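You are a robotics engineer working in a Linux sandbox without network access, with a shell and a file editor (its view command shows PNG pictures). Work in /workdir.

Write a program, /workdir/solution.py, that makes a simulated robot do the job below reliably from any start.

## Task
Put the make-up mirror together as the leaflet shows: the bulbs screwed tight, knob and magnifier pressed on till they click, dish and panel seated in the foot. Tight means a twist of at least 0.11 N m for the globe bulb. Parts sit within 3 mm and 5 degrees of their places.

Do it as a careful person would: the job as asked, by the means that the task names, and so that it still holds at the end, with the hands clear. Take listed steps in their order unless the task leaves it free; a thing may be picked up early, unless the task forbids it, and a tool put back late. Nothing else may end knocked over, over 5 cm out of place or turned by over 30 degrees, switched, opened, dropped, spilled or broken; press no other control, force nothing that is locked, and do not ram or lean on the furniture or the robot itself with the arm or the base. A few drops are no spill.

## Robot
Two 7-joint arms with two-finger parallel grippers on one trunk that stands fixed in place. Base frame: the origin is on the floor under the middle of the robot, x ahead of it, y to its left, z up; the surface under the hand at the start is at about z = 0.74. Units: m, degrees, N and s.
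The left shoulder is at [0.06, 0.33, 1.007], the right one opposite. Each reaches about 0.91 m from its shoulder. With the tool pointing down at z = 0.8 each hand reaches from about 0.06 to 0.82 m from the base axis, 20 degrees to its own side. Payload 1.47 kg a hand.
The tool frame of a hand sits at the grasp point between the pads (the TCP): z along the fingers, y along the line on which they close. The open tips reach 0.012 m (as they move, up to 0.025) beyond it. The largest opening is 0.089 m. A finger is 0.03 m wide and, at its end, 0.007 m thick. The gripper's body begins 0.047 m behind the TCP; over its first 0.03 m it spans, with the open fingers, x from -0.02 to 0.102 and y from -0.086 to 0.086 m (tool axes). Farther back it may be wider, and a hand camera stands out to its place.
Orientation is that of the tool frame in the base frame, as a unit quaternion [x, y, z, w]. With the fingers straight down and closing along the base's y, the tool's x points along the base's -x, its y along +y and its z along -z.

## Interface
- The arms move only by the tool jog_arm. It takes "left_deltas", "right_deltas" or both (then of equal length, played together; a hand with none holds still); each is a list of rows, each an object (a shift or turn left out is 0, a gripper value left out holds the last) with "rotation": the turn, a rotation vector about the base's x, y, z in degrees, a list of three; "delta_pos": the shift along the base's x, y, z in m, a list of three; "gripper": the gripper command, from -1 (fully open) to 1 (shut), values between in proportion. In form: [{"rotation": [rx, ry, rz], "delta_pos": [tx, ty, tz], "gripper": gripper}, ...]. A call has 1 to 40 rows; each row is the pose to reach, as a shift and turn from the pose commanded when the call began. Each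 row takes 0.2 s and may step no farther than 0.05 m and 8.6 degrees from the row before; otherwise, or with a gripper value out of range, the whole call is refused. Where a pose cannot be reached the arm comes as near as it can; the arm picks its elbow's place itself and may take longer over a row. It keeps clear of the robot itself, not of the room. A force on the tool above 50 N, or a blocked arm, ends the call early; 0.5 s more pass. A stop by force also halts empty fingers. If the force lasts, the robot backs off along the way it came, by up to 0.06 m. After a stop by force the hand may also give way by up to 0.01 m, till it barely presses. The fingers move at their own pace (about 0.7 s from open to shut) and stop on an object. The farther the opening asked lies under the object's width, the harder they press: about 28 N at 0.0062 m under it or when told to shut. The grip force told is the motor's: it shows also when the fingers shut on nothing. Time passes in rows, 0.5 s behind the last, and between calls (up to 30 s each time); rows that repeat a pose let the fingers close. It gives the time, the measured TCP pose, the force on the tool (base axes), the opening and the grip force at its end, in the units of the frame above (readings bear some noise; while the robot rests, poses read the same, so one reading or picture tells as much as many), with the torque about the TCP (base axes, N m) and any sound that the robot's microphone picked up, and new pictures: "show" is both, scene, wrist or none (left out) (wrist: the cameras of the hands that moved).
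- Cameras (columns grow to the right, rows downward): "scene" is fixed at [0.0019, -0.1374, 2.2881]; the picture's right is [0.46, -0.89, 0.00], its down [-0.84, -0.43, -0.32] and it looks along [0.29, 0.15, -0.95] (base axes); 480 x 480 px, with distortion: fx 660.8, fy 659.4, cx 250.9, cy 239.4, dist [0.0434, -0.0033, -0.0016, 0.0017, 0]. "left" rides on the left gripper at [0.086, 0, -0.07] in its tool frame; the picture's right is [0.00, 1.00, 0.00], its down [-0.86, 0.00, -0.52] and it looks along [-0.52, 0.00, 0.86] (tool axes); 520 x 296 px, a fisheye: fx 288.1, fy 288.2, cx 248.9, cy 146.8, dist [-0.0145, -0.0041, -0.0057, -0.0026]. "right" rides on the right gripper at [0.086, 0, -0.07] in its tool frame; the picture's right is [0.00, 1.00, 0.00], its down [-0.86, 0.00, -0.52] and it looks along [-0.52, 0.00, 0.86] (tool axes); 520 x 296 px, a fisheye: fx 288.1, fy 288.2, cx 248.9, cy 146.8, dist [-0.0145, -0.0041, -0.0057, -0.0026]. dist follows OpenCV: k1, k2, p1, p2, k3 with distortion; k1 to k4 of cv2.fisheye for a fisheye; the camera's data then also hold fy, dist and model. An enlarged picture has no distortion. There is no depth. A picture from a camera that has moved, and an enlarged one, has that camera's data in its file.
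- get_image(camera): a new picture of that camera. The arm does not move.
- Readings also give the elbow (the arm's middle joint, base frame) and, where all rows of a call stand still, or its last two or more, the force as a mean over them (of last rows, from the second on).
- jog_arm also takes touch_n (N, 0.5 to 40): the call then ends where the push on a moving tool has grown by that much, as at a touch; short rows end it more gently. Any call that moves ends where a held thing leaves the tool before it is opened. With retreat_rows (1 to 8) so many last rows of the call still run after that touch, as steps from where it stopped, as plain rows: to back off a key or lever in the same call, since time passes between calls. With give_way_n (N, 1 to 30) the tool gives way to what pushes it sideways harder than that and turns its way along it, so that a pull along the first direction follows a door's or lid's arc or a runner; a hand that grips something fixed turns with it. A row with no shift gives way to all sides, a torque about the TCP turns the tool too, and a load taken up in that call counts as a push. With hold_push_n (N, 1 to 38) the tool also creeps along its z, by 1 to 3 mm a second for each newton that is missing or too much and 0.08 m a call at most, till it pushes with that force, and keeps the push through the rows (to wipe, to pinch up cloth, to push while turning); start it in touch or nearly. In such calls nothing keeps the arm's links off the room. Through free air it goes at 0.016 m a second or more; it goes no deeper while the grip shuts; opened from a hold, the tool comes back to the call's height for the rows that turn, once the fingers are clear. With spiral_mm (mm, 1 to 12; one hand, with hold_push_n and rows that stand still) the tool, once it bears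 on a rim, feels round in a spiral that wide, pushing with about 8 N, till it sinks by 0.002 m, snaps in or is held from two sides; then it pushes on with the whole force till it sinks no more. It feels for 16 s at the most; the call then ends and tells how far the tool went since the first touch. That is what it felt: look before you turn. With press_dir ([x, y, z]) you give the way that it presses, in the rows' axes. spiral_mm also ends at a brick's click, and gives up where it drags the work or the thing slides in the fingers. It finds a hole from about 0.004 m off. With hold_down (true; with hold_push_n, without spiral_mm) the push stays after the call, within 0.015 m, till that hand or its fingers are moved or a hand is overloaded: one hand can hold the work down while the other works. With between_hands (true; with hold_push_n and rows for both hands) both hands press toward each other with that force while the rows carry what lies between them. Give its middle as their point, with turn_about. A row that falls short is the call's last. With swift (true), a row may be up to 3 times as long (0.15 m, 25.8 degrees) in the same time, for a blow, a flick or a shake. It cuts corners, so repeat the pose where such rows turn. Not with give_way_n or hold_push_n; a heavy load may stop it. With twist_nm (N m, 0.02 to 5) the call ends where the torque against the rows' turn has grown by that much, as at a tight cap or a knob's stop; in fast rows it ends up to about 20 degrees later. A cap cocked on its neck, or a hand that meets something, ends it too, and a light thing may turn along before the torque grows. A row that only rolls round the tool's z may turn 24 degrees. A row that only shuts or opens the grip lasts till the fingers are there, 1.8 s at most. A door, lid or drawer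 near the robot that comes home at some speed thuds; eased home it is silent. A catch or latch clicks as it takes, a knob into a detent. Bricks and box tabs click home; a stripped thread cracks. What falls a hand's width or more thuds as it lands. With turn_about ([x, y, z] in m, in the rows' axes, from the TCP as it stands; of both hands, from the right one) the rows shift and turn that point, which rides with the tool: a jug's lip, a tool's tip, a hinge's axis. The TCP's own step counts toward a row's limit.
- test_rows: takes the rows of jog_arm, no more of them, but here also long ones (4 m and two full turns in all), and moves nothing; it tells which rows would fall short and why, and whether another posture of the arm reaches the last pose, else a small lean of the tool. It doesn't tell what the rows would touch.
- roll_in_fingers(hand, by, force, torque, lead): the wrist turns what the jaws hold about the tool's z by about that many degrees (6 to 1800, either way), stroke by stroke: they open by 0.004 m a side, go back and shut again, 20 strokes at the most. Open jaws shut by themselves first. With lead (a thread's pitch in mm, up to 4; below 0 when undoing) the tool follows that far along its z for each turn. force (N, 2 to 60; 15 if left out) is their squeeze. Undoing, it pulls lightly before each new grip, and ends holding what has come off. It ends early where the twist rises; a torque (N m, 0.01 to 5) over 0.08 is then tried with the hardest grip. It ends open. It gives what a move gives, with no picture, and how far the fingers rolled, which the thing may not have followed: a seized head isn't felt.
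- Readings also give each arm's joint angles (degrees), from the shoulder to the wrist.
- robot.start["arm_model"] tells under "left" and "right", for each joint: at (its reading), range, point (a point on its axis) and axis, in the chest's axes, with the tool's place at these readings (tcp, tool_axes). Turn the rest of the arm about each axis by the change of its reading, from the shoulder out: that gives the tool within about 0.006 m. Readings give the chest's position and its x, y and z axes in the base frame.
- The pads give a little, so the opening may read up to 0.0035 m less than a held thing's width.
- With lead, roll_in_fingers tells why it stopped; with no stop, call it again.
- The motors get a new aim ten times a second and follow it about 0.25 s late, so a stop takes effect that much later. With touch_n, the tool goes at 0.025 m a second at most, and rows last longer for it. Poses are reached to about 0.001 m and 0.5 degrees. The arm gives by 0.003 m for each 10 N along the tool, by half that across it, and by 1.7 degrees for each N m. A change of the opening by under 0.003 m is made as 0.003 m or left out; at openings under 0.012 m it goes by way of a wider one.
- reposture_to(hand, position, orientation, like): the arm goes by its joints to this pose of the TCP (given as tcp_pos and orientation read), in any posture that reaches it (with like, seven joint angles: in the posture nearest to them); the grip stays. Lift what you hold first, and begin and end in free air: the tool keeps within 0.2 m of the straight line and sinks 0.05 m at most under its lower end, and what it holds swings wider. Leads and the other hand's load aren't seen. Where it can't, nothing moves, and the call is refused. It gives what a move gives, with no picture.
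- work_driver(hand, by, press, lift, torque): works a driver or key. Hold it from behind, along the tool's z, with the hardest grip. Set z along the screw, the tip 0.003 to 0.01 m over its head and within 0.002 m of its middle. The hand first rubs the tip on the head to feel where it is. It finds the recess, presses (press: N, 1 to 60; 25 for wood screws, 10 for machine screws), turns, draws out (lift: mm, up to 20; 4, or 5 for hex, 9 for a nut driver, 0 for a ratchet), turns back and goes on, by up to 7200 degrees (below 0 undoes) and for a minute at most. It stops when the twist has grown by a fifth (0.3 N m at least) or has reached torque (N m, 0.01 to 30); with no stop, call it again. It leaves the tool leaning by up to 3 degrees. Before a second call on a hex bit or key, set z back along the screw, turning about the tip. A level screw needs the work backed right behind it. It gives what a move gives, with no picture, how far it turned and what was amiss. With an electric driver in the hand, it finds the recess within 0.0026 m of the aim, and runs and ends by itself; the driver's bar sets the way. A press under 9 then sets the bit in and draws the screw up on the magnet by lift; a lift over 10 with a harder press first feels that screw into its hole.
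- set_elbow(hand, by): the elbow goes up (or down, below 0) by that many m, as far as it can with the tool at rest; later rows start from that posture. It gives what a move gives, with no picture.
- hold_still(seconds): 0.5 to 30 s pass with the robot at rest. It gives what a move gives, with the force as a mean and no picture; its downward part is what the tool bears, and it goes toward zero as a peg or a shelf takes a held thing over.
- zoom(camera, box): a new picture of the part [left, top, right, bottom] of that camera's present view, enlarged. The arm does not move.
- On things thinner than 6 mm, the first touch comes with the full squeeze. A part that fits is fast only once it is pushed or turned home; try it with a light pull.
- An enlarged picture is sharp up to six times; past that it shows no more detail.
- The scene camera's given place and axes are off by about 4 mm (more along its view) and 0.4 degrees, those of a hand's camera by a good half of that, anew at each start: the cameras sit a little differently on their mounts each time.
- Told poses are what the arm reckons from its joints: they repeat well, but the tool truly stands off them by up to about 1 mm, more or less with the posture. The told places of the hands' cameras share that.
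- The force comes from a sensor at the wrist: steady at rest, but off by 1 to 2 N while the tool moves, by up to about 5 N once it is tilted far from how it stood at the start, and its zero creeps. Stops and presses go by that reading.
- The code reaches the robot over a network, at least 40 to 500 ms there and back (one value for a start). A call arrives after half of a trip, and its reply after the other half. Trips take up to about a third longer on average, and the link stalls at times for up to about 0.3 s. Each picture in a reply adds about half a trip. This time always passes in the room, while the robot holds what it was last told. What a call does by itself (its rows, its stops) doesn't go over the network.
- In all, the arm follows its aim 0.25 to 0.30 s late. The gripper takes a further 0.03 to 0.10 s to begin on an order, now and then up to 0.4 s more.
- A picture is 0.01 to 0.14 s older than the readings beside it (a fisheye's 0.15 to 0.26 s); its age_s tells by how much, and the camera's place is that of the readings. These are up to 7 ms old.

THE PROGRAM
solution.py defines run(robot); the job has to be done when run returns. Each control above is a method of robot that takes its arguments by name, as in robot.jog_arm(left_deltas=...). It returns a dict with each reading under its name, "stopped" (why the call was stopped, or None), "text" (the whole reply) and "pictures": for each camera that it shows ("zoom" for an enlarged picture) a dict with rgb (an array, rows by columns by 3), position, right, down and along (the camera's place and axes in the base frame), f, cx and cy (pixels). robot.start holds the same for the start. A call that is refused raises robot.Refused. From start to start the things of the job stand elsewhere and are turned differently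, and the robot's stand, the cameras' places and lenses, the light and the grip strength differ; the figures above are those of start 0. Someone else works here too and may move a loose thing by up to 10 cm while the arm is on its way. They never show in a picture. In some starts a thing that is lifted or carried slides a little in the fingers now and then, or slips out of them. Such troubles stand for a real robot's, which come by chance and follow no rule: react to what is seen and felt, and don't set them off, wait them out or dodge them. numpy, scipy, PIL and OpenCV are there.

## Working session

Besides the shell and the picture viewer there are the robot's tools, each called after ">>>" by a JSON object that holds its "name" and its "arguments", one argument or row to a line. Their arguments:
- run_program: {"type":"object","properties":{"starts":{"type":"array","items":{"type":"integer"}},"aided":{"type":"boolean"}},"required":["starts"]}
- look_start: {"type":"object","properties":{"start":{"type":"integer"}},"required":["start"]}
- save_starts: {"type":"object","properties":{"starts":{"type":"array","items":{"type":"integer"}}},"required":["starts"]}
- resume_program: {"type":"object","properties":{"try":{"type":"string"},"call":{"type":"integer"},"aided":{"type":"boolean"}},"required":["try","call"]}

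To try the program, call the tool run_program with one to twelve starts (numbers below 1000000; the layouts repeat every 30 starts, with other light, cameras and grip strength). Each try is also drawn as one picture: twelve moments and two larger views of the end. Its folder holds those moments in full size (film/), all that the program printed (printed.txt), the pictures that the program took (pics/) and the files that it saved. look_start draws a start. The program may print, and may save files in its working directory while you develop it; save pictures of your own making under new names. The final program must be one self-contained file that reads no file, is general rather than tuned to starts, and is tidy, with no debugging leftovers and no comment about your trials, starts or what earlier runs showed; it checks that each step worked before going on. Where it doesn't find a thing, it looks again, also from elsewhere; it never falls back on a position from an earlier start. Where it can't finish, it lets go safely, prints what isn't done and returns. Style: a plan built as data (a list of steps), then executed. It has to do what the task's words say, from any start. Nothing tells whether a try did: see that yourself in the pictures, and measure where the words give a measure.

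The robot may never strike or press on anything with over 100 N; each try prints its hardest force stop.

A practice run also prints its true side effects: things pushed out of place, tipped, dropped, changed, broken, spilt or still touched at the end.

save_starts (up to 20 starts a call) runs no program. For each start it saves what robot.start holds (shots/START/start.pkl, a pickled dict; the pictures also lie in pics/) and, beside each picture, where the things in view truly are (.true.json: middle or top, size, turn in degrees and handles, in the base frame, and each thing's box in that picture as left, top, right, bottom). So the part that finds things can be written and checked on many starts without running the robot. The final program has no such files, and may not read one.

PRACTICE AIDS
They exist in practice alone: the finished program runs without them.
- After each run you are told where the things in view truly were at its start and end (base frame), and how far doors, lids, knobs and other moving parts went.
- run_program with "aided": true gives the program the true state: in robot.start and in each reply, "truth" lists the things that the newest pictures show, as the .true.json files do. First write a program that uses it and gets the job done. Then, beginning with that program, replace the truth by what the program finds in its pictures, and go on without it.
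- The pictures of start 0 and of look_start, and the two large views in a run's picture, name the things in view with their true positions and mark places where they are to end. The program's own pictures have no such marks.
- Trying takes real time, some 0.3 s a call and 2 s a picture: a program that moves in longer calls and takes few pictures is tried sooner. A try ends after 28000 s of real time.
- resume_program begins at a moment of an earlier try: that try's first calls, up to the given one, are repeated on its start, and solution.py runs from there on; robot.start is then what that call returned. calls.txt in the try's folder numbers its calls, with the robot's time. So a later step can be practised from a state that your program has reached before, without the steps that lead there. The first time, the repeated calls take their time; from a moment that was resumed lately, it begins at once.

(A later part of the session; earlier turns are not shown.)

```bash
cd /workdir/dev; cat src/10_geometry.py src/20_arm.py
```

```text
"""Puts the lighted make-up mirror together in the order of its leaflet.

The hand cameras find every part by fitting its outline to the edges in their pictures; the
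parts are looked at again just before each grasp and each fit. Lengths are in m, angles in
degrees (joint angles in radians), forces in N.
"""
import heapq
from contextlib import suppress
from dataclasses import dataclass
from itertools import product

import cv2
import numpy as np
from scipy.ndimage import maximum_filter
from scipy.spatial.transform import Rotation

X, Y, Z = np.eye(3)


class Trouble(Exception):
    """A step did not work; it may be tried again."""


class NoRoom(Trouble):
    """None of the ways to do a thing is within reach and clear."""


# ------------------------------------------------------------------------------- geometry

def unit(v):
    v = np.asarray(v, float)
    return v / np.linalg.norm(v, axis=-1, keepdims=True)


def distance(a, b):
    return float(np.linalg.norm(np.subtract(a, b)))


def angle_between(a, b):
    return float(np.degrees(np.arccos(np.clip(unit(a) @ unit(b), -1, 1))))


def turn(axis, degrees):
    return Rotation.from_rotvec(unit(axis) * degrees, degrees=True).as_matrix()


def heading(azimuth, elevation=0.0):
    a, e = np.radians([azimuth, elevation])
    return np.array([np.cos(a) * np.cos(e), np.sin(a) * np.cos(e), np.sin(e)])


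def azimuth_of(v):
    return float(np.degrees(np.arctan2(v[1], v[0])))


def axes(z, x):
    """The orientation with this z axis and with its x axis as near to x as can be."""
    z = unit(z)
    x = unit(x - z * (z @ x))
    return np.column_stack([x, np.cross(z, x), z])


class Pose:
    """A place and an orientation. Called with points, it takes them out of its own frame."""

    def __init__(self, p=(0, 0, 0), R=np.eye(3)):
        self.p, self.R = np.array(p, float), np.array(R, float)
        self.x, self.y, self.z = self.R.T

    def __call__(self, points):
        return np.asarray(points, float) @ self.R.T + self.p

    def __matmul__(self, other):
        return Pose(self(other.p), self.R @ other.R)

    def inv(self):
        return Pose(-self.p @ self.R, self.R.T)

    def shifted(self, by):
        return Pose(self.p + by, self.R)

    def turned(self, axis, degrees, about):
        R = turn(axis, degrees)
        return Pose(about + R @ (self.p - about), R @ self.R)

    def nudged(self, six):
        """Shifted by six[:3] and turned by the rotation vector six[3:] (rad), in its own axes."""
        return self @ Pose(six[:3], Rotation.from_rotvec(six[3:]).as_matrix())

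    def turn_to(self, other):
        return Rotation.from_matrix(other.R @ self.R.T).as_rotvec(degrees=True)

    def toward(self, other, share):
        R = Rotation.from_rotvec(self.turn_to(other) * share, degrees=True).as_matrix()
        return Pose(self.p + share * (other.p - self.p), R @ self.R)


def is_near(a, b, metres, degrees):
    return distance(a.p, b.p) < metres and np.linalg.norm(a.turn_to(b)) < degrees


def flat(p, azimuth):
    return Pose(p, turn(Z, azimuth))


def spun(degrees):
    return Pose(R=turn(Z, degrees))


class Solid:
    """A box, a cylinder round its z axis or a ball: round in none, two or three axes."""

    def __init__(self, pose, half, rounded=0, rims=(-1, 1)):
        self.pose, self.half, self.rounded, self.rims = pose, np.array(half, float), rounded, rims
        self.reach = np.abs(pose.R) @ self.half if rounded < 3 else self.half

    def moved(self, pose, grown=0.0):
        return Solid(pose @ self.pose, self.half + grown, self.rounded)

    def distance(self, points):
        local = (points - self.pose.p) @ self.pose.R
        d = np.abs(local) - self.half
        if self.rounded:
            d = d[:, self.rounded - 1:]
            d[:, 0] = np.linalg.norm(local[:, :self.rounded], axis=1) - self.half[0]
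        return np.linalg.norm(np.maximum(d, 0), axis=1) + np.minimum(d.max(axis=1), 0)

    def hides(self, points, eye):
        """Which of the points cannot be seen from the eye because of this solid."""
        start, way = (points - self.pose.p) @ self.pose.R, (eye - points) @ self.pose.R + 1e-12
        half, k = np.maximum(self.half - 0.0002, 0), self.rounded
        ends = (-half - start) / way, (half - start) / way
        enter, leave = np.minimum(*ends), np.maximum(*ends)
        if k:
            a, b = (way[:, :k] ** 2).sum(axis=1), (start * way)[:, :k].sum(axis=1)
            c = (start[:, :k] ** 2).sum(axis=1) - half[0] ** 2
            root = np.sqrt(np.maximum(b * b - a * c, 0))
            enter[:, 0], leave[:, 0] = (-b - root) / a, (-b + root) / a
        return np.maximum(enter.max(axis=1), 0) < np.minimum(leave.min(axis=1), 1)

    def outline(self, eye):
        """Points along the edges and the contour as seen from the eye, and their directions."""
        eye, (x, _, z) = self.pose.inv()(eye), self.half
        if self.rounded == 3:
            share = (x / np.linalg.norm(eye)) ** 2
            points, ways = circle(x * np.sqrt(max(1 - share, 0.01)))
            R = axes(eye, np.array([0.8, 0.53, 0.28]))
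            parts = [(points @ R.T + share * eye, ways @ R.T)]
        elif self.rounded == 2:
            points, ways = circle(x)
            parts = [(points + end * Z, ways) for end in {rim * z for rim in self.rims}]
            spread = np.degrees(np.arccos(min(1.0, x / (np.hypot(*eye[:2]) + 1e-9))))
            sides = [x * heading(azimuth_of(eye) + s * spread) for s in (-1, 1) if z and spread]
            parts += [stroke(side - z * Z, side + z * Z) for side in sides]
        else:
            corners = lattice(*[sorted({-h, h}) for h in self.half])
            parts = [stroke(a, b) for i, a in enumerate(corners) for b in corners[:i]
                     if np.count_nonzero(a - b) == 1]
        points, ways = map(np.vstack, zip(*parts, np.empty((2, 0, 3))))
        return self.pose(points), ways @ self.pose.R.T


class Spindle:
    """A surface that is turned round the z axis; its profile is rows of z and radius."""

    def __init__(self, *profile):
        corners = np.array(profile)
        self.z = np.arange(corners[0, 0], corners[-1, 0], 0.0009)
        self.radius = np.interp(self.z, *corners.T)
        self.slope = np.gradient(self.radius, self.z)

    def outline(self, eye):
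        """Points along its contour as seen from the eye, and their directions."""
        cos = (self.radius + self.slope * (eye[2] - self.z)) / (np.hypot(*eye[:2]) + 1e-9)
        z, radius, slope, cos = np.tile([self.z, self.radius, self.slope, cos], 2)
        spread = np.repeat([-1, 1], len(self.z)) * np.arccos(cos.clip(-1, 1))
        around = np.arctan2(eye[1], eye[0]) + spread
        normals = np.column_stack([np.cos(around), np.sin(around), -slope])
        points = np.column_stack([radius[:, None] * normals[:, :2], z])
        return points[abs(cos) < 1], unit(np.cross(normals, points - eye)[abs(cos) < 1])


def stroke(a, b):
    count = int(np.ceil(np.sqrt(distance(a, b) / 0.0004)))
    shares = 0.04 + 0.92 * (np.arange(count) + 0.5) / count
    return a + np.outer(shares, np.subtract(b, a)), np.tile(unit(np.subtract(b, a)), (count, 1))


def circle(radius):
    around = np.linspace(0, 2 * np.pi, int(np.sqrt(radius / 1e-5)), endpoint=False)
    spokes = np.column_stack([np.cos(around), np.sin(around), 0 * around])
    return radius * spokes, np.cross(Z, spokes)


def block(xs, ys, zs=(0, 0)):
    low, high = np.array([xs, ys, zs], float).T
    return Solid(Pose((low + high) / 2), np.abs(high - low) / 2)


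def drum(radius, zs=(0, 0), at=(0, 0), rims=(-1, 1)):
    return Solid(Pose([*at, np.mean(zs)]), (radius, radius, np.ptp(zs) / 2), 2, rims)


def ball(radius, at=(0, 0, 0)):
    return Solid(Pose(at), (radius,) * 3, 3)


def gaps(balls, solids, most):
    """How near the balls (rows of x, y, z, radius) come to each solid, or most if no nearer."""
    points, radii = balls[:, :3], balls[:, 3]
    low, high = (points - radii[:, None]).min(axis=0), (points + radii[:, None]).max(axis=0)
    middles = np.array([solid.pose.p for solid in solids])
    reaches = np.array([solid.reach for solid in solids])
    at_least = (np.maximum(low - middles, middles - high) - reaches).max(axis=1)
    result = np.full(len(solids), most)
    for i in np.flatnonzero(at_least < most):
        result[i] = min(most, (solids[i].distance(points) - radii).min())
    return result


def gap(balls, solids, most=0.06):
    return gaps(balls, solids, most).min()


def balls_at(points, radius=0.0):
    points = np.atleast_2d(points)
    return np.column_stack([points, np.broadcast_to(radius, len(points))])


def carried(pose, balls):
    return balls_at(pose(balls[:, :3]), balls[:, 3])


def lattice(xs, ys, zs):
    return np.stack(np.meshgrid(xs, ys, zs, indexing="ij"), axis=-1).reshape(-1, 3)


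# ------------------------------------------------------------------------- the robot's body

FULL_OPENING = 0.089
CAMERA_ON_TOOL = Pose([0.086, 0, -0.07], axes([-0.516, 0, 0.8565], Y))


def fingertip(opening):
    """How far the fingertips reach beyond the TCP; they swing on links."""
    return np.sqrt(0.057 ** 2 - (opening / 2 - 0.008) ** 2) - 0.0315


def finger_points(opening):
    """Points on the finger of the tool's +y side: pad, rib, pivots and knuckle."""
    y, z = opening / 2, fingertip(opening)
    knuckle = np.interp(opening, [0, 0.033, FULL_OPENING], [0.052, 0.068, 0.087])
    behind = np.interp(opening, [0, 0.033, FULL_OPENING], [0.038, 0.045, 0.068])
    return np.vstack([
        lattice(np.linspace(-0.0155, 0.0155, 13), [y, y + 0.0035, y + 0.007], [z]),
        lattice(np.linspace(-0.0155, 0.0155, 5), [y, y + 0.007], z - np.linspace(0.006, 0.04, 6)),
        lattice(np.linspace(-0.008, 0.008, 5), [y + 0.0135], z - np.linspace(0.01, 0.04, 5)),
        lattice([-0.014, 0.014], [y + 0.018], [z - 0.045]),
        lattice([-0.011, 0.011], [y + 0.025], [z - 0.052]),
        lattice([-0.011, 0.011], [y + 0.033], [z - 0.06]),
        lattice([-0.007, 0.007], [knuckle], [-behind, -behind - 0.006])])


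def finger_edges(opening):
    """The straight edges of the fingers that the camera sees against the room."""
    y, z = opening / 2 + 0.0001, fingertip(opening)
    ends = np.array([[[-0.0105, y, z - 0.0009], [0.0105, y, z - 0.0009]],
                     [[-0.015, y, z - 0.028], [-0.015, y, z - 0.005]],
                     [[0.0156, y + 0.00695, z - 0.016], [0.0156, y + 0.00695, z - 0.004]],
                     [[0.015, y + 0.003, z - 0.0014], [0.015, y + 0.006, z - 0.0014]]])
    return tuple(map(np.vstack, zip(*[stroke(*pair) for pair in (*ends, *ends * [1, -1, 1])])))


def finger_solids(opening):
    """The fingers as they stand in the camera's way."""
    y, z = opening / 2, fingertip(opening)
    parts = [(0.016, y, y + 0.007, z - 0.045, z),
             (0.009, y + 0.007, y + 0.0135, z - 0.045, z - 0.009),
             (0.016, y - 0.001, y + 0.028, z - 0.075, z - 0.036)]
    return [block((-x, x), (s * inner, s * outer), zs) for x, inner, outer, *zs in parts
            for s in (-1, 1)]


PALM = np.vstack([
    balls_at(lattice([-0.012, 0.012], np.linspace(-0.042, 0.042, 6), [-0.057, -0.075]), 0.012),
    balls_at(lattice([0], np.linspace(-0.022, 0.022, 3), [-0.095, -0.12]), 0.031),
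    balls_at(lattice([0], [0], np.linspace(-0.14, -0.26, 7)), 0.045),
    balls_at(lattice([-0.052], [-0.017, 0, 0.017], [-0.086, -0.101, -0.116]), 0.006),
    balls_at([[0.093, 0, -0.083], [0.07, 0, -0.097], [0.05, 0, -0.11]], [0.023, 0.009, 0.009])])


def hand_balls(opening):
    finger = finger_points(opening)
    return np.vstack([balls_at(finger), balls_at(finger * [1, -1, 1]), PALM])


class Chain:
    """Kinematics of one arm, for many postures at once."""

    def __init__(self, start, side):
        model = start["arm_model"][side]
        chest = Pose(start["chest position"], np.transpose(start["chest axes"]))
        self.zero = np.radians(model["at"])
        self.low, self.high = np.radians(model["range"]).T
        self.low[3] = np.radians(25)    # the arm will not straighten its elbow any farther
        self.points = chest(model["point"])
        self.axes = unit(np.array(model["axis"]) @ chest.R.T)
        self.tool = chest @ Pose(model["tcp"], axes(model["tool_axes"][2], model["tool_axes"][0]))
        self.cross = np.array([np.cross(np.eye(3), axis) for axis in self.axes])

    def forward(self, q):
        """Tool places, tool orientations, joint places and joint axes."""
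        d = (np.atleast_2d(q) - self.zero)[..., None, None]
        turns = np.eye(3) + np.sin(d) * self.cross + (1 - np.cos(d)) * (self.cross @ self.cross)
        R, shift = np.tile(np.eye(3), (len(d), 1, 1)), np.zeros((len(d), 3))
        points, directions = np.empty((2, len(d), 7, 3))
        for i in range(7):
            points[:, i], directions[:, i] = R @ self.points[i] + shift, R @ self.axes[i]
            R = R @ turns[:, i]
            shift = points[:, i] - R @ self.points[i]
        return R @ self.tool.p + shift, R @ self.tool.R, points, directions

    def pose(self, q):
        p, R = self.forward(q)[:2]
        return Pose(p[0], R[0])

    def solve(self, pose, seeds, rounds=25):
        """Postures that reach the pose, each with the third joint of its seed; which do."""
        q = np.array(seeds, float)
        for _ in range(rounds):
            p, R, points, directions = self.forward(q)
            spin = Rotation.from_matrix(pose.R @ R.transpose(0, 2, 1)).as_rotvec()
            error = np.hstack([pose.p - p, 0.3 * spin])
            size = np.linalg.norm(error, axis=1)
            if size.max() < 1e-4:
                break
            J = np.concatenate([np.cross(directions, p[:, None] - points), 0.3 * directions], 2)
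            J[:, 2] = 0
            damping = (1e-6 + 0.01 * size)[:, None, None] * np.eye(6)
            normal = J.transpose(0, 2, 1) @ J + damping
            step = (J @ np.linalg.solve(normal, error[..., None]))[..., 0]
            q += step / np.maximum(1, np.abs(step).max(axis=1, keepdims=True) / 0.5)
        return q, size < 3e-4

    def slack(self, q):
        """Degrees left to the nearest end of a joint."""
        return np.degrees(np.minimum(q - self.low, self.high - q).min(axis=-1))

    def postures(self, pose):
        toward = pose.p - 0.25 * pose.z - self.points[0]
        swing = np.radians(azimuth_of(toward)) * np.sign(self.axes[0, 2])
        seeds = [[swing - third, 0.2, third, 2.0, fifth, sixth, 0]
                 for third in np.radians(np.arange(-60, 61, 15))
                 for fifth, sixth in ((0, 1.2), (1.8, 1.4), (-1.8, 1.4), (0, -0.8))]
        q, good = self.solve(pose, seeds)
        q[:, ::2] = (q[:, ::2] + np.pi) % (2 * np.pi) - np.pi
        q = q[good & (self.slack(q) > 4)]
        return q[np.unique(np.round(q, 1) + 0.0, axis=0, return_index=True)[1]]

    def link_balls(self, q):
        """Balls round the upper arm, elbow, forearm and wrist; the joints bulge outward."""
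        _, _, points, directions = self.forward(q)
< truncated lines 363-429 >
...                           "rotation": self.aim.turn_to(pose).tolist()})
                if opening is not None:
                    deltas[-1]["gripper"] = float(np.clip(1 - 2 * opening / FULL_OPENING, -1, 1))
            reply = self.call("jog_arm", **{self.side + "_deltas": deltas}, **options)
            if "out of reach" in reply["text"]:
                self.aim = self.pose
                raise Trouble(f"the {self.side} hand fell short of a pose")
            if reply["stopped"]:
                self.aim = self.pose
                if not options:
                    raise Trouble(f"the {self.side} hand was stopped: {reply['stopped']}")
                break
            self.aim = pose
        return reply

    def line(self, goal, step=0.025, swing=7.0, opening=None, **options):
        """Goes straight to the goal, by at most step and swing in each row."""
        rows = max(1.0, distance(goal.p, self.aim.p) / step,
                   np.linalg.norm(self.aim.turn_to(goal)) / swing)
        shares = np.linspace(0, 1, int(np.ceil(rows)) + 1)[1:]
        return self.play([(self.aim.toward(goal, s), opening) for s in shares], **options)

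    def shift(self, by, **options):
        return self.line(self.aim.shifted(by), **options)

    def settle_at(self, goal, **options):
        """Goes to the goal through free air and takes up what the servo leaves over."""
        self.aim = self.pose
        self.line(goal, **options)
        if distance(goal.p, self.pose.p) > 0.0005:
            self.shift(goal.p - self.pose.p)
        self.aim = self.pose

    def touch(self, by, force, step=0.002):
        """Feels its way along a shift. Tells whether it met something."""
        return bool(self.shift(by, step=step, touch_n=force)["stopped"])

    def push(self, force, rows=8, **options):
        """Presses with that force, along the tool unless the options give another way."""
        self.play([(self.aim, None)] * rows, hold_push_n=force, **options)
        self.aim = self.pose

    def bear(self, force, tolerance=1.5):
        """Shifts the hand, which holds something fixed, till it reads that force."""
        for _ in range(10):
            if distance(force, self.force) > tolerance:
                self.shift(np.clip((self.force - force) / 2500, -0.004, 0.004))

    def open(self, opening):
        return self.play([(self.aim, opening)])

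    def grip(self, width):
        """Shuts the fingers and checks that they hold something of that width."""
        self.open(0)
        self.width = width
        if not self.holds():
            raise Trouble(f"the fingers stopped at {self.opening:.4f} m, not at {width} m")

    def holds(self):
        return -0.004 < self.opening - self.width < 0.002

    def take_over(self, thing):
        """Notes that the thing is in the fingers; they draw a light one to their middle."""
        self.held = thing
        thing.put(thing.pose, self)
        if thing.kind.small:
            thing.local.p[1] = 0

    def slips(self, swing):
        """Poses to which the thing in the fingers may have slid or swung."""
        pose = self.held.pose
        pivot = pose.p if self.held.kind.small else self.pose.p
        return [pose.turned(self.pose.y, by * swing, pivot).shifted(-drop * Z)
                for by, drop in product((-2, -1, 0, 1, 2), (0, 0.005, 0.01))]

    def release(self, carrier=None, by=0.009):
        """Opens a little and leaves what it held to stand, or to go with the carrier."""
        if self.held:
            self.held.put(self.held.pose, carrier)
        self.held, self.aim = None, self.pose
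        self.open(min(self.width + by, FULL_OPENING))

    def withdraw(self):
        """Goes back to the free pose from which it came."""
        self.aim = self.pose
        if self.way_out and distance(self.way_out.p, self.pose.p) > 0.003:
            self.line(self.way_out, step=0.015)
        self.way_out = None

    # Moves through free air.

    def solids(self):
        """This arm as the other one has to keep clear of it."""
        shoulder = self.chain.points[0]
        hand = balls_at([[0, 0, 0.005], [0, 0.03, -0.06], [0, -0.03, -0.06], [0.09, 0, -0.085],
                         [-0.01, 0, -0.11], [0, 0, -0.17], [0, 0, -0.23]],
                        [0.02 + self.opening / 2, 0.035, 0.035, 0.025, 0.055, 0.048, 0.048])
        balls = np.vstack([self.chain.link_balls(self.q), carried(self.pose, hand)])
        return [ball(row[3], row[:3]) for row in balls] + [self.column, ball(0.11, shoulder)]

    def obstacles(self, skip=()):
        return self.room.solids([*skip, self.held]) + self.other.solids()

    def balls(self, opening=None, loaded=True):
        """The hand and what it holds, in the tool frame."""
        hand = hand_balls(self.opening if opening is None else opening)
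        if not (self.held and loaded):
            return hand
        return np.vstack([hand, carried(self.held.local, self.held.kind.balls())])

    def link_gap(self, q, solids):
        links = self.chain.link_balls(q)
        return min(gap(links, solids), gap(links[-7:], [self.column]))

    def posture(self, poses, skip=()):
        """The cost and the joints of the best posture from which to follow these poses."""
        track = [self.chain.postures(poses[0])]
        if not len(track[0]):
            return np.inf, None
        good = np.ones(len(track[0]), bool)
        for pose in poses[1:]:
            q, solved = self.chain.solve(pose, track[-1])
            good &= solved & (self.chain.slack(q) > 4) & (np.abs(q - track[-1]).max(axis=1) < 1.2)
            track.append(q)
        solids, best = self.obstacles(skip), (np.inf, None)
        for way in np.stack(track, axis=1)[good]:
            room = min(self.link_gap(q, solids) for q in way[[0, len(way) // 2, -1]])
            elbow = self.chain.forward(way)[2][:, 3, 2].min()
            cost = (np.abs(way[0] - self.q) @ [0.4, 0.4, 0.3, 0.3, 0.3, 0.3, 0.1]
                    + 60 * max(0.0, 0.04 - room) + 8 * max(0.0, 1.2 - elbow) + 0.5 * abs(way[0, 2])
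                    + 0.08 * max(0.0, 15 - self.chain.slack(way * [1, 1, 1, 1, 1, 1, 0]).min())
                    + (len(poses) > 1) * 8 * max(0.0, 0.45 - np.abs(way[:, 5]).min()))
            if room > 0.01 and cost < best[0]:
                best = (cost, way[0])
        return best

    def can_follow(self, poses):
        """Whether straight moves take the hand through these poses from its present posture."""
        q = self.q[None]
        for pose in poses:
            q, solved = self.chain.solve(pose, q)
            if not solved[0] or self.chain.slack(q[0]) < 2:
                return False
        return True

    def rate(self, options, opening=None, skip=()):
        """Of options, each a cost and a row of poses, the cheapest that the arm can follow
        without touching anything; what it holds has to be clear only at the first pose.
        Returns the whole cost, the poses and the posture to begin in."""
        hands = self.balls(opening), self.balls(opening, loaded=False)
        solids, rated, best = self.obstacles(skip), [], (np.inf, None, None)
        for cost, poses in options:
            room = np.full(len(solids), 0.012)
            for i in reversed(range(len(poses))):
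                room = np.minimum(room, gaps(carried(poses[i], hands[i > 0]), solids, 0.012))
                if room.min() < 0.001:
                    break
            else:
                again = sum(is_near(end, poses[-1], 0.01, 18) for end in self.failed)
                rated.append((cost + 3 * ((1 - room / 0.012) ** 2).sum() + 2 * again, poses))
        for cost, poses in sorted(rated, key=lambda option: option[0]):
            if cost + 0.5 < best[0]:
                extra, q = self.posture(poses, skip)
                if cost + extra < best[0]:
                    best = (cost + extra, poses, q)
        return best

    def leg_is_clear(self, a, b, solids, hand, margins):
        count = 2 + int(np.abs(b - a).max() / 0.05)
        way = np.linspace(a, b, count)
        places, orientations = self.chain.forward(way)[:2]
        chord = np.linspace(places[0], places[-1], count)
        if (np.linalg.norm(places - chord, axis=1).max() > 0.16
                or places[:, 2].min() < min(places[[0, -1], 2].min() - 0.012, TABLE + 0.2)
                or places[:, 2].min() < places[[0, -1], 2].min() - 0.035):
            return False
        for i in np.argsort(np.abs(np.arange(count) - count / 2)):
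            if (gap(carried(Pose(places[i], orientations[i]), hand), solids, 0.022) < margins[0]
                    or i % 2 and self.link_gap(way[i], solids) < margins[1]):
                return False
        return True

    def stations(self, goal, scatter):
        """Postures beside the direct way to the goal posture: raised ones, drawn back ones and
        so many more that are scattered round each."""
        chance = np.random.default_rng(len(self.failed))
        for between in np.linspace(self.q, goal, 5):
            pose = self.chain.pose(between)
            home = unit((self.chain.points[0] + 0.25 * X - pose.p) * [1, 1, 0])
            for by in (0.05 * Z, 0.12 * Z, 0.22 * Z, -0.07 * pose.z, 0.06 * Z + 0.1 * home,
                       0.15 * Z + 0.18 * home, 0.1 * Z - 0.1 * X,
                       *chance.uniform([-0.25, -0.2, 0], [0.05, 0.2, 0.22], (scatter, 3))):
                q, solved = self.chain.solve(pose.shifted(by), [between])
                if solved[0] and self.chain.slack(q[0]) > 4:
                    yield q[0]

    def route(self, goal):
        """The shortest clear chain of postures to the goal posture."""
        solids, hand = self.obstacles(), self.balls()
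        ends = min(gap(carried(self.chain.pose(q), hand), solids) for q in (self.q, goal))
        margins = (min(0.022, ends - 0.2 * abs(ends) - 0.001),
                   min(0.008, self.link_gap(self.q, solids) - 0.003))

        def is_clear(a, b):
            return self.leg_is_clear(a, b, solids, hand, margins)

        if is_clear(self.q, goal):
            return [goal]
        for scatter in (0, 10, 35):
            stations = [self.q, goal, *[q for q in self.stations(goal, scatter) if is_clear(q, q)]]
            queue, reached = [(0.0, 0.0, [0])], set()
            while queue:
                _, length, way = heapq.heappop(queue)
                here = stations[way[-1]]
                if way[-1] in reached or len(way) > 1 and not is_clear(stations[way[-2]], here):
                    continue
                if way[-1] == 1:
                    return [stations[i] for i in way[1:]]
                reached.add(way[-1])
                for i in set(range(len(stations))) - reached:
                    longer = length + 0.4 + distance(here, stations[i])
                    heapq.heappush(queue, (longer + distance(stations[i], goal), longer, way + [i]))
        raise NoRoom(f"there is no clear way for the {self.side} arm")

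    def swing_to(self, q, pose=None, splits=3):
        """Goes by the joints to a posture; in smaller legs where the robot refuses a long one."""
        goal = pose or self.chain.pose(q)
        try:
            reply = self.call("reposture_to", hand=self.side, position=goal.p.tolist(),
                              orientation=Rotation.from_matrix(goal.R).as_quat().tolist(),
                              like=np.degrees(q).tolist())
        except Trouble:
            if not splits:
                raise
            self.swing_to((self.q + q) / 2, None, splits - 1)
            return self.swing_to(q, pose, splits - 1)
        self.aim = self.pose
        if reply["stopped"]:
            raise Trouble(f"the {self.side} arm was stopped: {reply['stopped']}")

    def travel(self, pose, q):
        """Goes to the pose by the joints, round everything known to be in the room."""
        self.way_out = None
        for station in self.route(q)[:-1]:
            self.swing_to(station)
        self.swing_to(q, pose)

    def go(self, options, opening=None, skip=()):
        """Travels to the beginning of the best of the options and returns its poses."""
        _, poses, q = self.rate(options, opening, skip)
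        if poses is None:
            raise NoRoom(f"the {self.side} hand has no room")
        self.chosen = poses[-1]
        if opening is not None and opening < self.opening - 0.002:
            self.open(opening)
        self.travel(poses[0], q)
        if opening is not None and opening > self.opening + 0.002:
            self.open(opening)
        self.way_out = poses[0]
        return poses

    def park(self):
        """Goes up and aside, out of the way of the work and of the other arm."""
        y = {"left": 0.5, "right": -0.25}[self.side]
        self.go([(0, [Pose([0.33, y, 1.08], axes(-Z, heading(azimuth)))])
                 for azimuth in range(0, 360, 45)])

    # The camera.

    def aim_camera(self, target, places, rolls=(0, 160, 180, 200)):
        """Turns the camera on the target from one of the places, each given with its cost."""
        self.go([(cost, [Pose(place, axes(target - place, np.cross(target - place, heading(roll))))
                         @ CAMERA_ON_TOOL.inv()]) for cost, place in places for roll in rolls])

    def calibrate(self):
        """Finds how the camera sits on its mount, from where it sees the hand's own fingers."""
        views = []
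        for opening, sides in ((0.033, [[1, -1]]), (FULL_OPENING, [[1], [-1]])):
            self.open(opening)
            edges = finger_edges(self.opening)[0]
            views += [self.view(self.pose(edges[np.isin(np.sign(edges[:, 1]), side)]))
                      for side in sides]
        for view in views:
            view.screens = []
        told, fingers = views[0].told, OwnFingers("fingers", [], [], [])
        found = fit(fingers, told, views, [0.002, 0.002, 0.004, 0.25, 0.25, 0.25], reach=0.004)
        if found.match < 0.6:
            raise Trouble(f"the {self.side} camera does not see its fingers clearly")
        self.lens = found.pose.inv() @ told

    def view(self, around=None):
        """A picture of this hand's camera: all of it, or enlarged to hold these points."""
        if not self.still:
            self.rest()
        if around is None:
            picture = self.call("get_image", camera=self.side)["pictures"][self.side]
            return View(picture, self)
        whole = self.first_picture
        height, width = whole["rgb"].shape[:2]
        pixels = project(whole, (self.pose @ CAMERA_ON_TOOL @ self.lens).inv()(around))
        low, high = pixels.min(axis=0), pixels.max(axis=0)
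        half = np.minimum(max(44.0, (high - low).max() / 2), [width / 2, height / 2])
        middle = np.clip((low + high) / 2, half, [width, height] - half)
        box = np.round(np.concatenate([middle - half, middle + half])).astype(int).tolist()
        return View(self.call("zoom", camera=self.side, box=box)["pictures"]["zoom"], self)
```

```bash
cd /workdir/dev; cat src/40_kinds.py src/50_room.py src/90_plan.py
```

```text
# ------------------------------------------------------------------------------ the parts

TABLE = 0.74


def both(half):
    return -half, half


def spots(xs, ys):
    return lattice(xs, ys, [0])


def ring(radius):
    return circle(radius)[0][::2]


RECESS, SHAFT = np.array([[-0.036, -0.03, 0], [0.036, -0.03, 0]])
FOOT = Kind(
    "foot",
    [block(both(0.1), both(0.057), (-0.035, 0)), drum(0.003, (0, 0.009), SHAFT[:2])],
    [block(both(0.1), both(0.057)), block(both(0.0357), (0.0075, 0.0205)),
     block((-0.063, -0.009), (-0.048, -0.012))],
    [("white", 0.7, np.vstack([spots(both(0.088), [-0.045, 0, 0.045]),
                               spots([-0.04, 0, 0.04], [0.032, 0.047]), spots([0.01], [-0.04])])),
     ("white", -0.3, spots(np.linspace(-0.028, 0.028, 5), [0.014]))],
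    height=0.035, cell=0.004, least=(0.75, 0.8))

SOCKETS = spots(both(0.086), [-0.08, 0, 0.08])
PEG = np.array([0.026, -0.07, 0])
PANEL = Kind(
    "panel",
    [block(both(0.11), both(0.12), (-0.018, 0)),
     block(both(0.035), (-0.148, -0.12), (-0.015, -0.003))],
    [block(both(0.11), both(0.12)), block(both(0.062), both(0.106)),
     block(both(0.035), (-0.148, -0.11), (-0.003, -0.003)),
     *[drum(0.0132, at=socket[:2]) for socket in SOCKETS]],
    [("white", 0.7, spots([-0.1, -0.072, 0.072, 0.1], [-0.11, -0.05, -0.03, 0.03, 0.05, 0.11])),
     ("white", -0.3, SOCKETS), ("copper", 0.1, spots([-0.025, 0, 0.025], [-0.14]))],
    height=0.048, cell=0.005, least=(0.72, 0.75))
FOAM = Kind("foam", [block(both(0.07), both(0.09), (-0.048, -0.018))], [], [])

HOLES = spots([-0.062, 0, 0.062], [0.015, 0.072])
TRAY = Kind(
    "tray",
    [block(both(0.082), (-0.0035, 0.0905), (-0.017, 0)),
     block(both(0.115), both(0.1075), (-0.017, -0.013)),
     *[block(both(0.115), (s * 0.1035, s * 0.1075), (-0.017, 0.001)) for s in (-1, 1)],
     *[block((s * 0.111, s * 0.115), both(0.1075), (-0.017, 0.001)) for s in (-1, 1)]],
    [block(both(0.111), both(0.1035), (0.001, 0.001)), block(both(0.082), (-0.0035, 0.0905)),
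     *[drum(0.0065, at=hole[:2]) for hole in HOLES]],
    [("blue", 0.7, np.vstack([spots(both(0.103), np.linspace(-0.09, 0.09, 6)),
                              spots(np.linspace(-0.07, 0.07, 5), [-0.095, -0.025])])),
     ("blue", -0.3, spots([-0.07, -0.03, 0.03, 0.07], [0.01, 0.045, 0.08]))],
    height=0.017, cell=0.004, least=(0.5, 0.8))

KNOB = Kind("knob", [drum(0.0124, (-0.017, -0.001)), drum(0.0115, (-0.001, 0))],
            [drum(0.0115), drum(0.0122, (-0.017, -0.001), rims=[-1])],
            [("copper", 0.6, np.vstack([ring(0.004), ring(0.009)])), ("pink", -0.2, ring(0.016)),
             ("white", -0.2, ring(0.004))], height=0.017, period=0, least=(0.4, 0.85))
DISH = Kind("dish", [block(both(0.0255), both(0.0165), (-0.0235, -0.0006))],
            [block(both(0.02555), both(0.01655), (-0.0235, -0.0006)),
             block(both(0.0234), both(0.0145), (-0.0006, -0.0006))],
            [("pink", 1.0, spots(np.linspace(-0.022, 0.022, 5), [-0.013, 0, 0.013]))],
            height=0.024, period=180, least=(0.45, 0.85), contrast=(0.3, 0.3, 2.5))
MAGNIFIER = Kind("magnifier", [drum(0.0258, (-0.014, -0.001))],
                 [drum(0.023), drum(0.0258, (-0.014, -0.001))],
                 [("dark", 0.6, ring(0.0247)), ("wood", -0.2, ring(0.012)),
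                  ("blue", -0.2, ring(0.012))], height=0.014, period=0, least=(0.6, 0.68))
GLOBE = Kind("bulb", [ball(0.0165)], [ball(0.0165)],
             [("white", 0.7, np.vstack([ring(0.004), ring(0.011)])), ("white", -0.3, ring(0.024))],
             height=0.0165, period=0, least=(0.5, 0.91))
BULB = Kind(    # its z runs from the middle of the globe to the thread
    "bulb",
    [ball(0.0165), drum(0.0122, (0.008, 0.0116)), drum(0.0112, (0.011, 0.0142)),
     drum(0.0105, (0.014, 0.0219)), drum(0.0054, (0.0219, 0.0298)), drum(0.0027, (0.0298, 0.0326))],
    [ball(0.0165), Spindle((0.0098, 0.0133), (0.011, 0.0124), (0.015, 0.011), (0.0215, 0.0105)),
     drum(0.0105, (0.0219, 0.0219)), Spindle((0.0232, 0.0054), (0.0298, 0.0054), (0.0326, 0.0027)),
     drum(0.0027, (0.0326, 0.0326))],
    [("white", 0.7, np.vstack([ring(0.007) + z * Z for z in (0.017, 0.02)])),
     ("wood", -0.15, ring(0.003) + 0.027 * Z), ("blue", -0.15, ring(0.003) + 0.027 * Z)],
    height=0.0165, period=0)
BULB_TIP = 0.0326 * Z
LEANING = Pose(R=turn(X, -28))
LEAFLET = Kind(
    "leaflet", [block(both(0.222), (0.001, 0.19), (0, 0.3)).moved(LEANING)],
    [block(both(0.21), (0, 0)),
     *[block((x, x), (0, 0), (0, 0.15)).moved(LEANING) for x in both(0.21)]],
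    [("white", 0.5, spots(np.linspace(-0.2, 0.2, 21), [0.007, 0.014])),
     ("wood", 0.3, spots(np.linspace(-0.2, 0.2, 21), [-0.012, -0.024])),
     ("wood", 0.2, spots([-0.245, -0.225, 0.225, 0.245], [-0.005, 0.008]))],
    cell=0.004, least=(0.72, 0.85))


# ------------------------------------------------------------------------------- the room

ON_SHAFT = Pose(SHAFT + 0.018 * Z)                      # seats in the foot's frame
IN_RECESS = Pose(RECESS + 0.017 * Z)
IN_SLOT = Pose([0, 0.005, 0.121], axes(-Y, X))
ON_PEG = Pose(PEG + 0.014 * Z)                          # in the panel's frame
THREAD_DOWN = axes(-Z, X)
STANDING = 0.0225                                       # of a globe's middle above the holder


class Thing:
    """A thing in the room. Where a hand or another thing carries it, it goes along with that."""

    def __init__(self, kind):
        self.kind, self.name = kind, kind.name
        self.carrier = self.local = None
        self.lost = True
        self.home = False       # whether it is fast in its place on the mirror
        self.turned = 0.0       # how far a bulb has been screwed in
        self.lay = None         # its pose when it was picked up
        self.snaps = 0          # how many catches had been heard before it was put on

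    @property
    def pose(self):
        return self.local if self.carrier is None else self.carrier.pose @ self.local

    def put(self, pose, carrier=None):
        self.local = pose if carrier is None else carrier.pose.inv() @ pose
        self.carrier, self.lost = carrier, False

    def lose(self):
        self.put(self.pose)
        self.lost = True

    def solids(self, grown=0.0):
        return [] if self.lost else [solid.moved(self.pose, grown) for solid in self.kind.body]

    def corners(self, margin=0.012):
        """The corners of a box round it, for framing a picture."""
        points = self.pose(self.kind.balls()[:, :3])
        margin += 0.015 * (self.kind is BULB)
        return lattice(*zip(points.min(axis=0) - margin, points.max(axis=0) + margin))


class Room:
    """What is known of the table and the things on it, and how to find them in pictures."""

    def __init__(self):
        kinds = TRAY, PANEL, FOOT, LEAFLET, KNOB, DISH, MAGNIFIER, *[BULB] * 6
        self.things = [Thing(kind) for kind in kinds]
        self.tray, self.panel, self.foot, self.leaflet = self.things[:4]
        self.knob, self.dish, self.magnifier, *self.bulbs = self.things[4:]
        self.foam = Thing(FOAM)
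        self.wall = -0.5        # the y of the wall on the right

    def missing(self):
        return [thing for thing in self.things if thing.lost]

    def bodies(self, skip=(), grown=0.0):
        return [solid for thing in (*self.things, self.foam) if thing not in skip
                for solid in thing.solids(grown)]

    def solids(self, skip=()):
        """All that an arm has to keep clear of, with allowance for what is not found yet."""
        back = 0.75 if self.tray.lost else self.tray.pose.p[0] + 0.36
        top = TABLE + 0.058 * any(thing.local is None for thing in self.things)
        fixed = [block((0.2, 1.5), (-1, 1.2), (0, top)), block((back, 2), (-1, 1.2), (0, 2)),
                 block((-0.5, 1.5), (-1.5, self.wall), (0, 2))]
        if self.leaflet.lost:
            fixed.append(block((back - 0.16, 2), (-0.25, 0.45), (0, 1.01)))
        return fixed + self.bodies(skip)

    def clearances(self, thing, poses, skip=()):
        """How near the thing would come to any other at each of these poses."""
        skip = [thing, *skip, *[other for other in self.things if other.carrier is thing]]
        solids, own = self.bodies(skip), thing.kind.balls()
        points = np.vstack([carried(other.pose, other.kind.balls()) for other in self.things
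                            if other not in skip and not other.lost])
        return np.array([min(gap(carried(pose, own), solids),
                             gap(carried(pose.inv(), points), thing.kind.body)) for pose in poses])

    def floor_at(self, point):
        """The height of what a small thing would lie on there."""
        column = lattice([point[0]], [point[1]], np.arange(TABLE + 0.0475, TABLE, -0.001))
        solids = self.tray.solids()[:2] + self.foam.solids() + self.foot.solids()[:1]
        return max([z + 0.0005 for solid in solids for z in column[solid.distance(column) < 0, 2]],
                   default=TABLE)

    def loose(self):
        """The small parts that lie about."""
        return [thing for thing in self.things if thing.kind.small
                and not (thing.lost or thing.carrier or self.stands(thing.pose))]

    def neighbours(self, thing):
        """The small parts that lie near a thing, the nearest first."""
        near = {other: distance(other.pose.p, thing.pose.p) for other in self.loose()}
        return [other for other in sorted(near, key=near.get) if 0 < near[other] < 0.1]

    def holes(self):
        """Where the middles of the globes are when bulbs stand in the holder."""
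        return self.tray.pose(HOLES + STANDING * Z)

    def stands(self, bulb):
        """Whether a bulb with this pose stands in the holder."""
        return np.linalg.norm(self.holes() - bulb.p, axis=1).min() < 0.007

    def set_down(self, kind, pose, view):
        """Slides a guess along the line of sight till it rests on what is under it."""
        ray = pose.p - view.camera.p

        def at(height):
            return pose.shifted(ray * (height - pose.p[2]) / ray[2])

        if kind is GLOBE and self.stands(at(self.holes()[0, 2])):
            return at(self.holes()[0, 2])
        return at((self.floor_at(pose.p) if kind.small else TABLE) + kind.height)

    def identify(self, thing, view, around, span, screens, expected=False):
        """The pose of a thing that lies within span of a place in the view, or None. Where it
        is expected, the hand may hide more of it and shade its colours."""
        kind = GLOBE if thing.kind is BULB else thing.kind
        facing, turns = {LEAFLET: (-90, 40), TRAY: (0, 30)}.get(kind, (0, 180))
        guesses, good = kind.scan(view, flat(around, facing), span, turns, 4, screens), []
        if kind is LEAFLET:     # only its sides tell where along its lower edge it stands
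            guesses = [guess @ Pose(by * X) for guess in guesses[:2]
                       for by in np.arange(-0.096, 0.1, 0.008)]
        if expected:
            guesses.append(flat(thing.pose.p, azimuth_of(thing.pose.x)))
        slack = [0.005, 0.005, 0, 0, 0, 5 if kind.period else 0]
        shown = 0.3 if expected else 0.7 if kind is LEAFLET else 0.55
        for guess in guesses:
            found = fit(kind, self.set_down(kind, guess, view), [view], slack, 0.003, screens)
            colours = kind.colour_match(view, found.pose, screens)
            colours += expected * 5 * max(0.0, found.match - kind.least[0])
            if (found.seen > shown and colours > kind.least[1]
                    and found.match > kind.least[0] * (0.85 if expected else 1)):
                good.append(found)
        if not good:
            return None
        pose = max(good, key=lambda found: found.evidence).pose
        return Pose(pose.p, THREAD_DOWN) if kind is GLOBE else pose

    def find_globe(self, view, around, screens):
        """The pose of a globe near a place in an enlarged view, or None. Its size tells whether
        it rests on its side or is higher up, as when the bulb stands on its tip."""
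        plane = Pose(around, axes(view.camera.p - around, X))
        guesses = [guess @ Pose(by) for guess in GLOBE.scan(view, plane, 0.024, 0, 2, screens)
                   for by in spots([-0.004, 0, 0.004], [-0.004, 0, 0.004])]
        found = max((fit(GLOBE, guess, [view], [0.005, 0.005, 0.012, 0, 0, 0], 0.003, screens)
                     for guess in (plane, *guesses)), key=lambda found: found.evidence)
        resting = self.set_down(GLOBE, found.pose, view).p
        raised = found.pose.p[2] - resting[2]
        if (found.seen < 0.3 or found.match < (0.5 if raised < 0.005 else 0.72)
                or not -0.006 < raised < 0.024
                or GLOBE.colour_match(view, found.pose, screens) + 5 * found.match < 3.4):
            return None
        if raised < 0.005:
            found = fit(GLOBE, Pose(resting), [view], [0.005, 0.005, 0, 0, 0, 0], 0.002, screens)
        return Pose(found.pose.p, THREAD_DOWN)

    def orient(self, globe, before, views, screens):
        """The pose of the loose bulb with this globe, or None if it is no bulb at all; before is
        its orientation when it was last seen."""
        slack = [0.003, 0.003, 0.008 if len(views) > 1 else 0, 0, 0, 0]
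        middle = fit(GLOBE, Pose(globe.p), views, slack, 0.003, screens).pose.p
        guesses = [Pose(middle, before)]
        for rise in (80, 50, 25, 0, -19, -50, -85):
            around = [Pose(middle, axes(heading(azimuth, rise), heading(azimuth + 90)))
                      for azimuth in range(0, 360, 12)]
            around.sort(key=lambda pose: -sum(BULB.colour_match(view, pose) for view in views))
            guesses += around[:5]
        lowest, slack = self.floor_at(middle) - 0.004, [0.002, 0.002, 0.002, 8, 8, 0]
        found = max((fit(BULB, guess, views, slack, 0.002, screens) for guess in guesses
                     if guess(BULB_TIP)[2] > lowest), key=lambda found: found.evidence)
        return Pose(middle, found.pose.R) if found.match > 0.55 else None

    def find_wall(self, view):
        """The table ends at the wall on the right: sees how far its wood goes."""
        xs, ys = self.tray.pose.p[0] + np.linspace(-0.1, 0.1, 21), np.arange(-0.44, -0.7, -0.005)
        grid = lattice(xs, ys, [TABLE])
        wood = COLOURS["wood"](*view.colours(grid.reshape(len(xs), len(ys), 3), 0.003))
        wood = (wood * view.shows(grid).reshape(wood.shape)).mean(axis=0) > 0.4
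        self.wall = min(self.wall, ys[np.argmin(wood)] + 0.012)


# ------------------------------------------------------------------------------- the plan

@dataclass
class Step:
    name: str
    action: callable
    arguments: tuple = ()


PLAN = [
    Step("find the parts", search),
    Step("stand the foot facing the robot", place_foot),
    Step("put the knob on its shaft", put_on_foot, ("knob", ON_SHAFT, 0.008, 0.002)),
    Step("press the knob till it clicks", press_home, ("knob",)),
    Step("seat the dish", put_on_foot, ("dish", IN_RECESS, 0.007, 0.0)),
    Step("seat the panel", seat_panel),
    Step("steady the mirror", steady),
    *[Step(f"screw in bulb {i + 1}", fit_bulb, (socket,))
      for i, socket in enumerate((2, 5, 1, 4, 0, 3))],
    Step("put the magnifier on its peg", put_on_peg),
    Step("press the magnifier till it clicks", press_home, ("magnifier",)),
    Step("take the hands away", clear_hands)]
ATTEMPTS = 10


def free_hands(job):
    """Notes what has left the fingers, and brings the hands back into free air."""
    job.right.rest()
    for arm in (job.right, job.left)[:2 - job.steadied]:
        if arm.held and not arm.holds():
            arm.held.lose()
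            arm.held = None
        if not arm.held and arm.holds():
            arm.release()
        arm.withdraw()


def put_down(job):
    for arm in (job.right, job.left):
        if arm.held is job.room.foot:
            set_foot_down(arm, arm.held.pose)
        elif arm.held is job.room.panel:
            lay_panel_back(job)
        elif arm.held:
            lay_down(job)


def recover(job):
    """After a trouble: frees the hands and looks for what is missing or may have moved."""
    free_hands(job)
    search(job)
    foot = job.room.foot
    if job.steadied:
        if not job.right.held:
            steady(job)
    elif job.foot_placed and foot.carrier is not job.room.panel:
        if foot.carrier or not is_near(foot.pose, job.work_place, 0.02, 8):
            place_foot(job)


def attempt(job, step):
    """Does a step; after a trouble it tries again, and then prefers other ways."""
    arms = job.left, job.right
    for arm in arms:
        arm.failed = []
    for trial in range(ATTEMPTS):
        try:
            if trial:
                recover(job)
            step.action(job, *step.arguments)
            return True
        except Trouble as trouble:
            print(f"{step.name}: {trouble}")
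            for arm in arms:
                arm.failed += [arm.chosen] * bool(arm.chosen)
                arm.chosen = None
    return False


def give_up(job):
    """Puts down whatever the hands hold and takes them away."""
    for action in (free_hands, put_down, clear_hands):
        with suppress(Trouble):
            action(job)


def run(robot):
    job = Job(robot)
    for number, step in enumerate(PLAN):
        if not attempt(job, step):
            give_up(job)
            print("Not done: " + "; ".join(step.name for step in PLAN[number:-1]))
            return
    print("The mirror is put together.")
```

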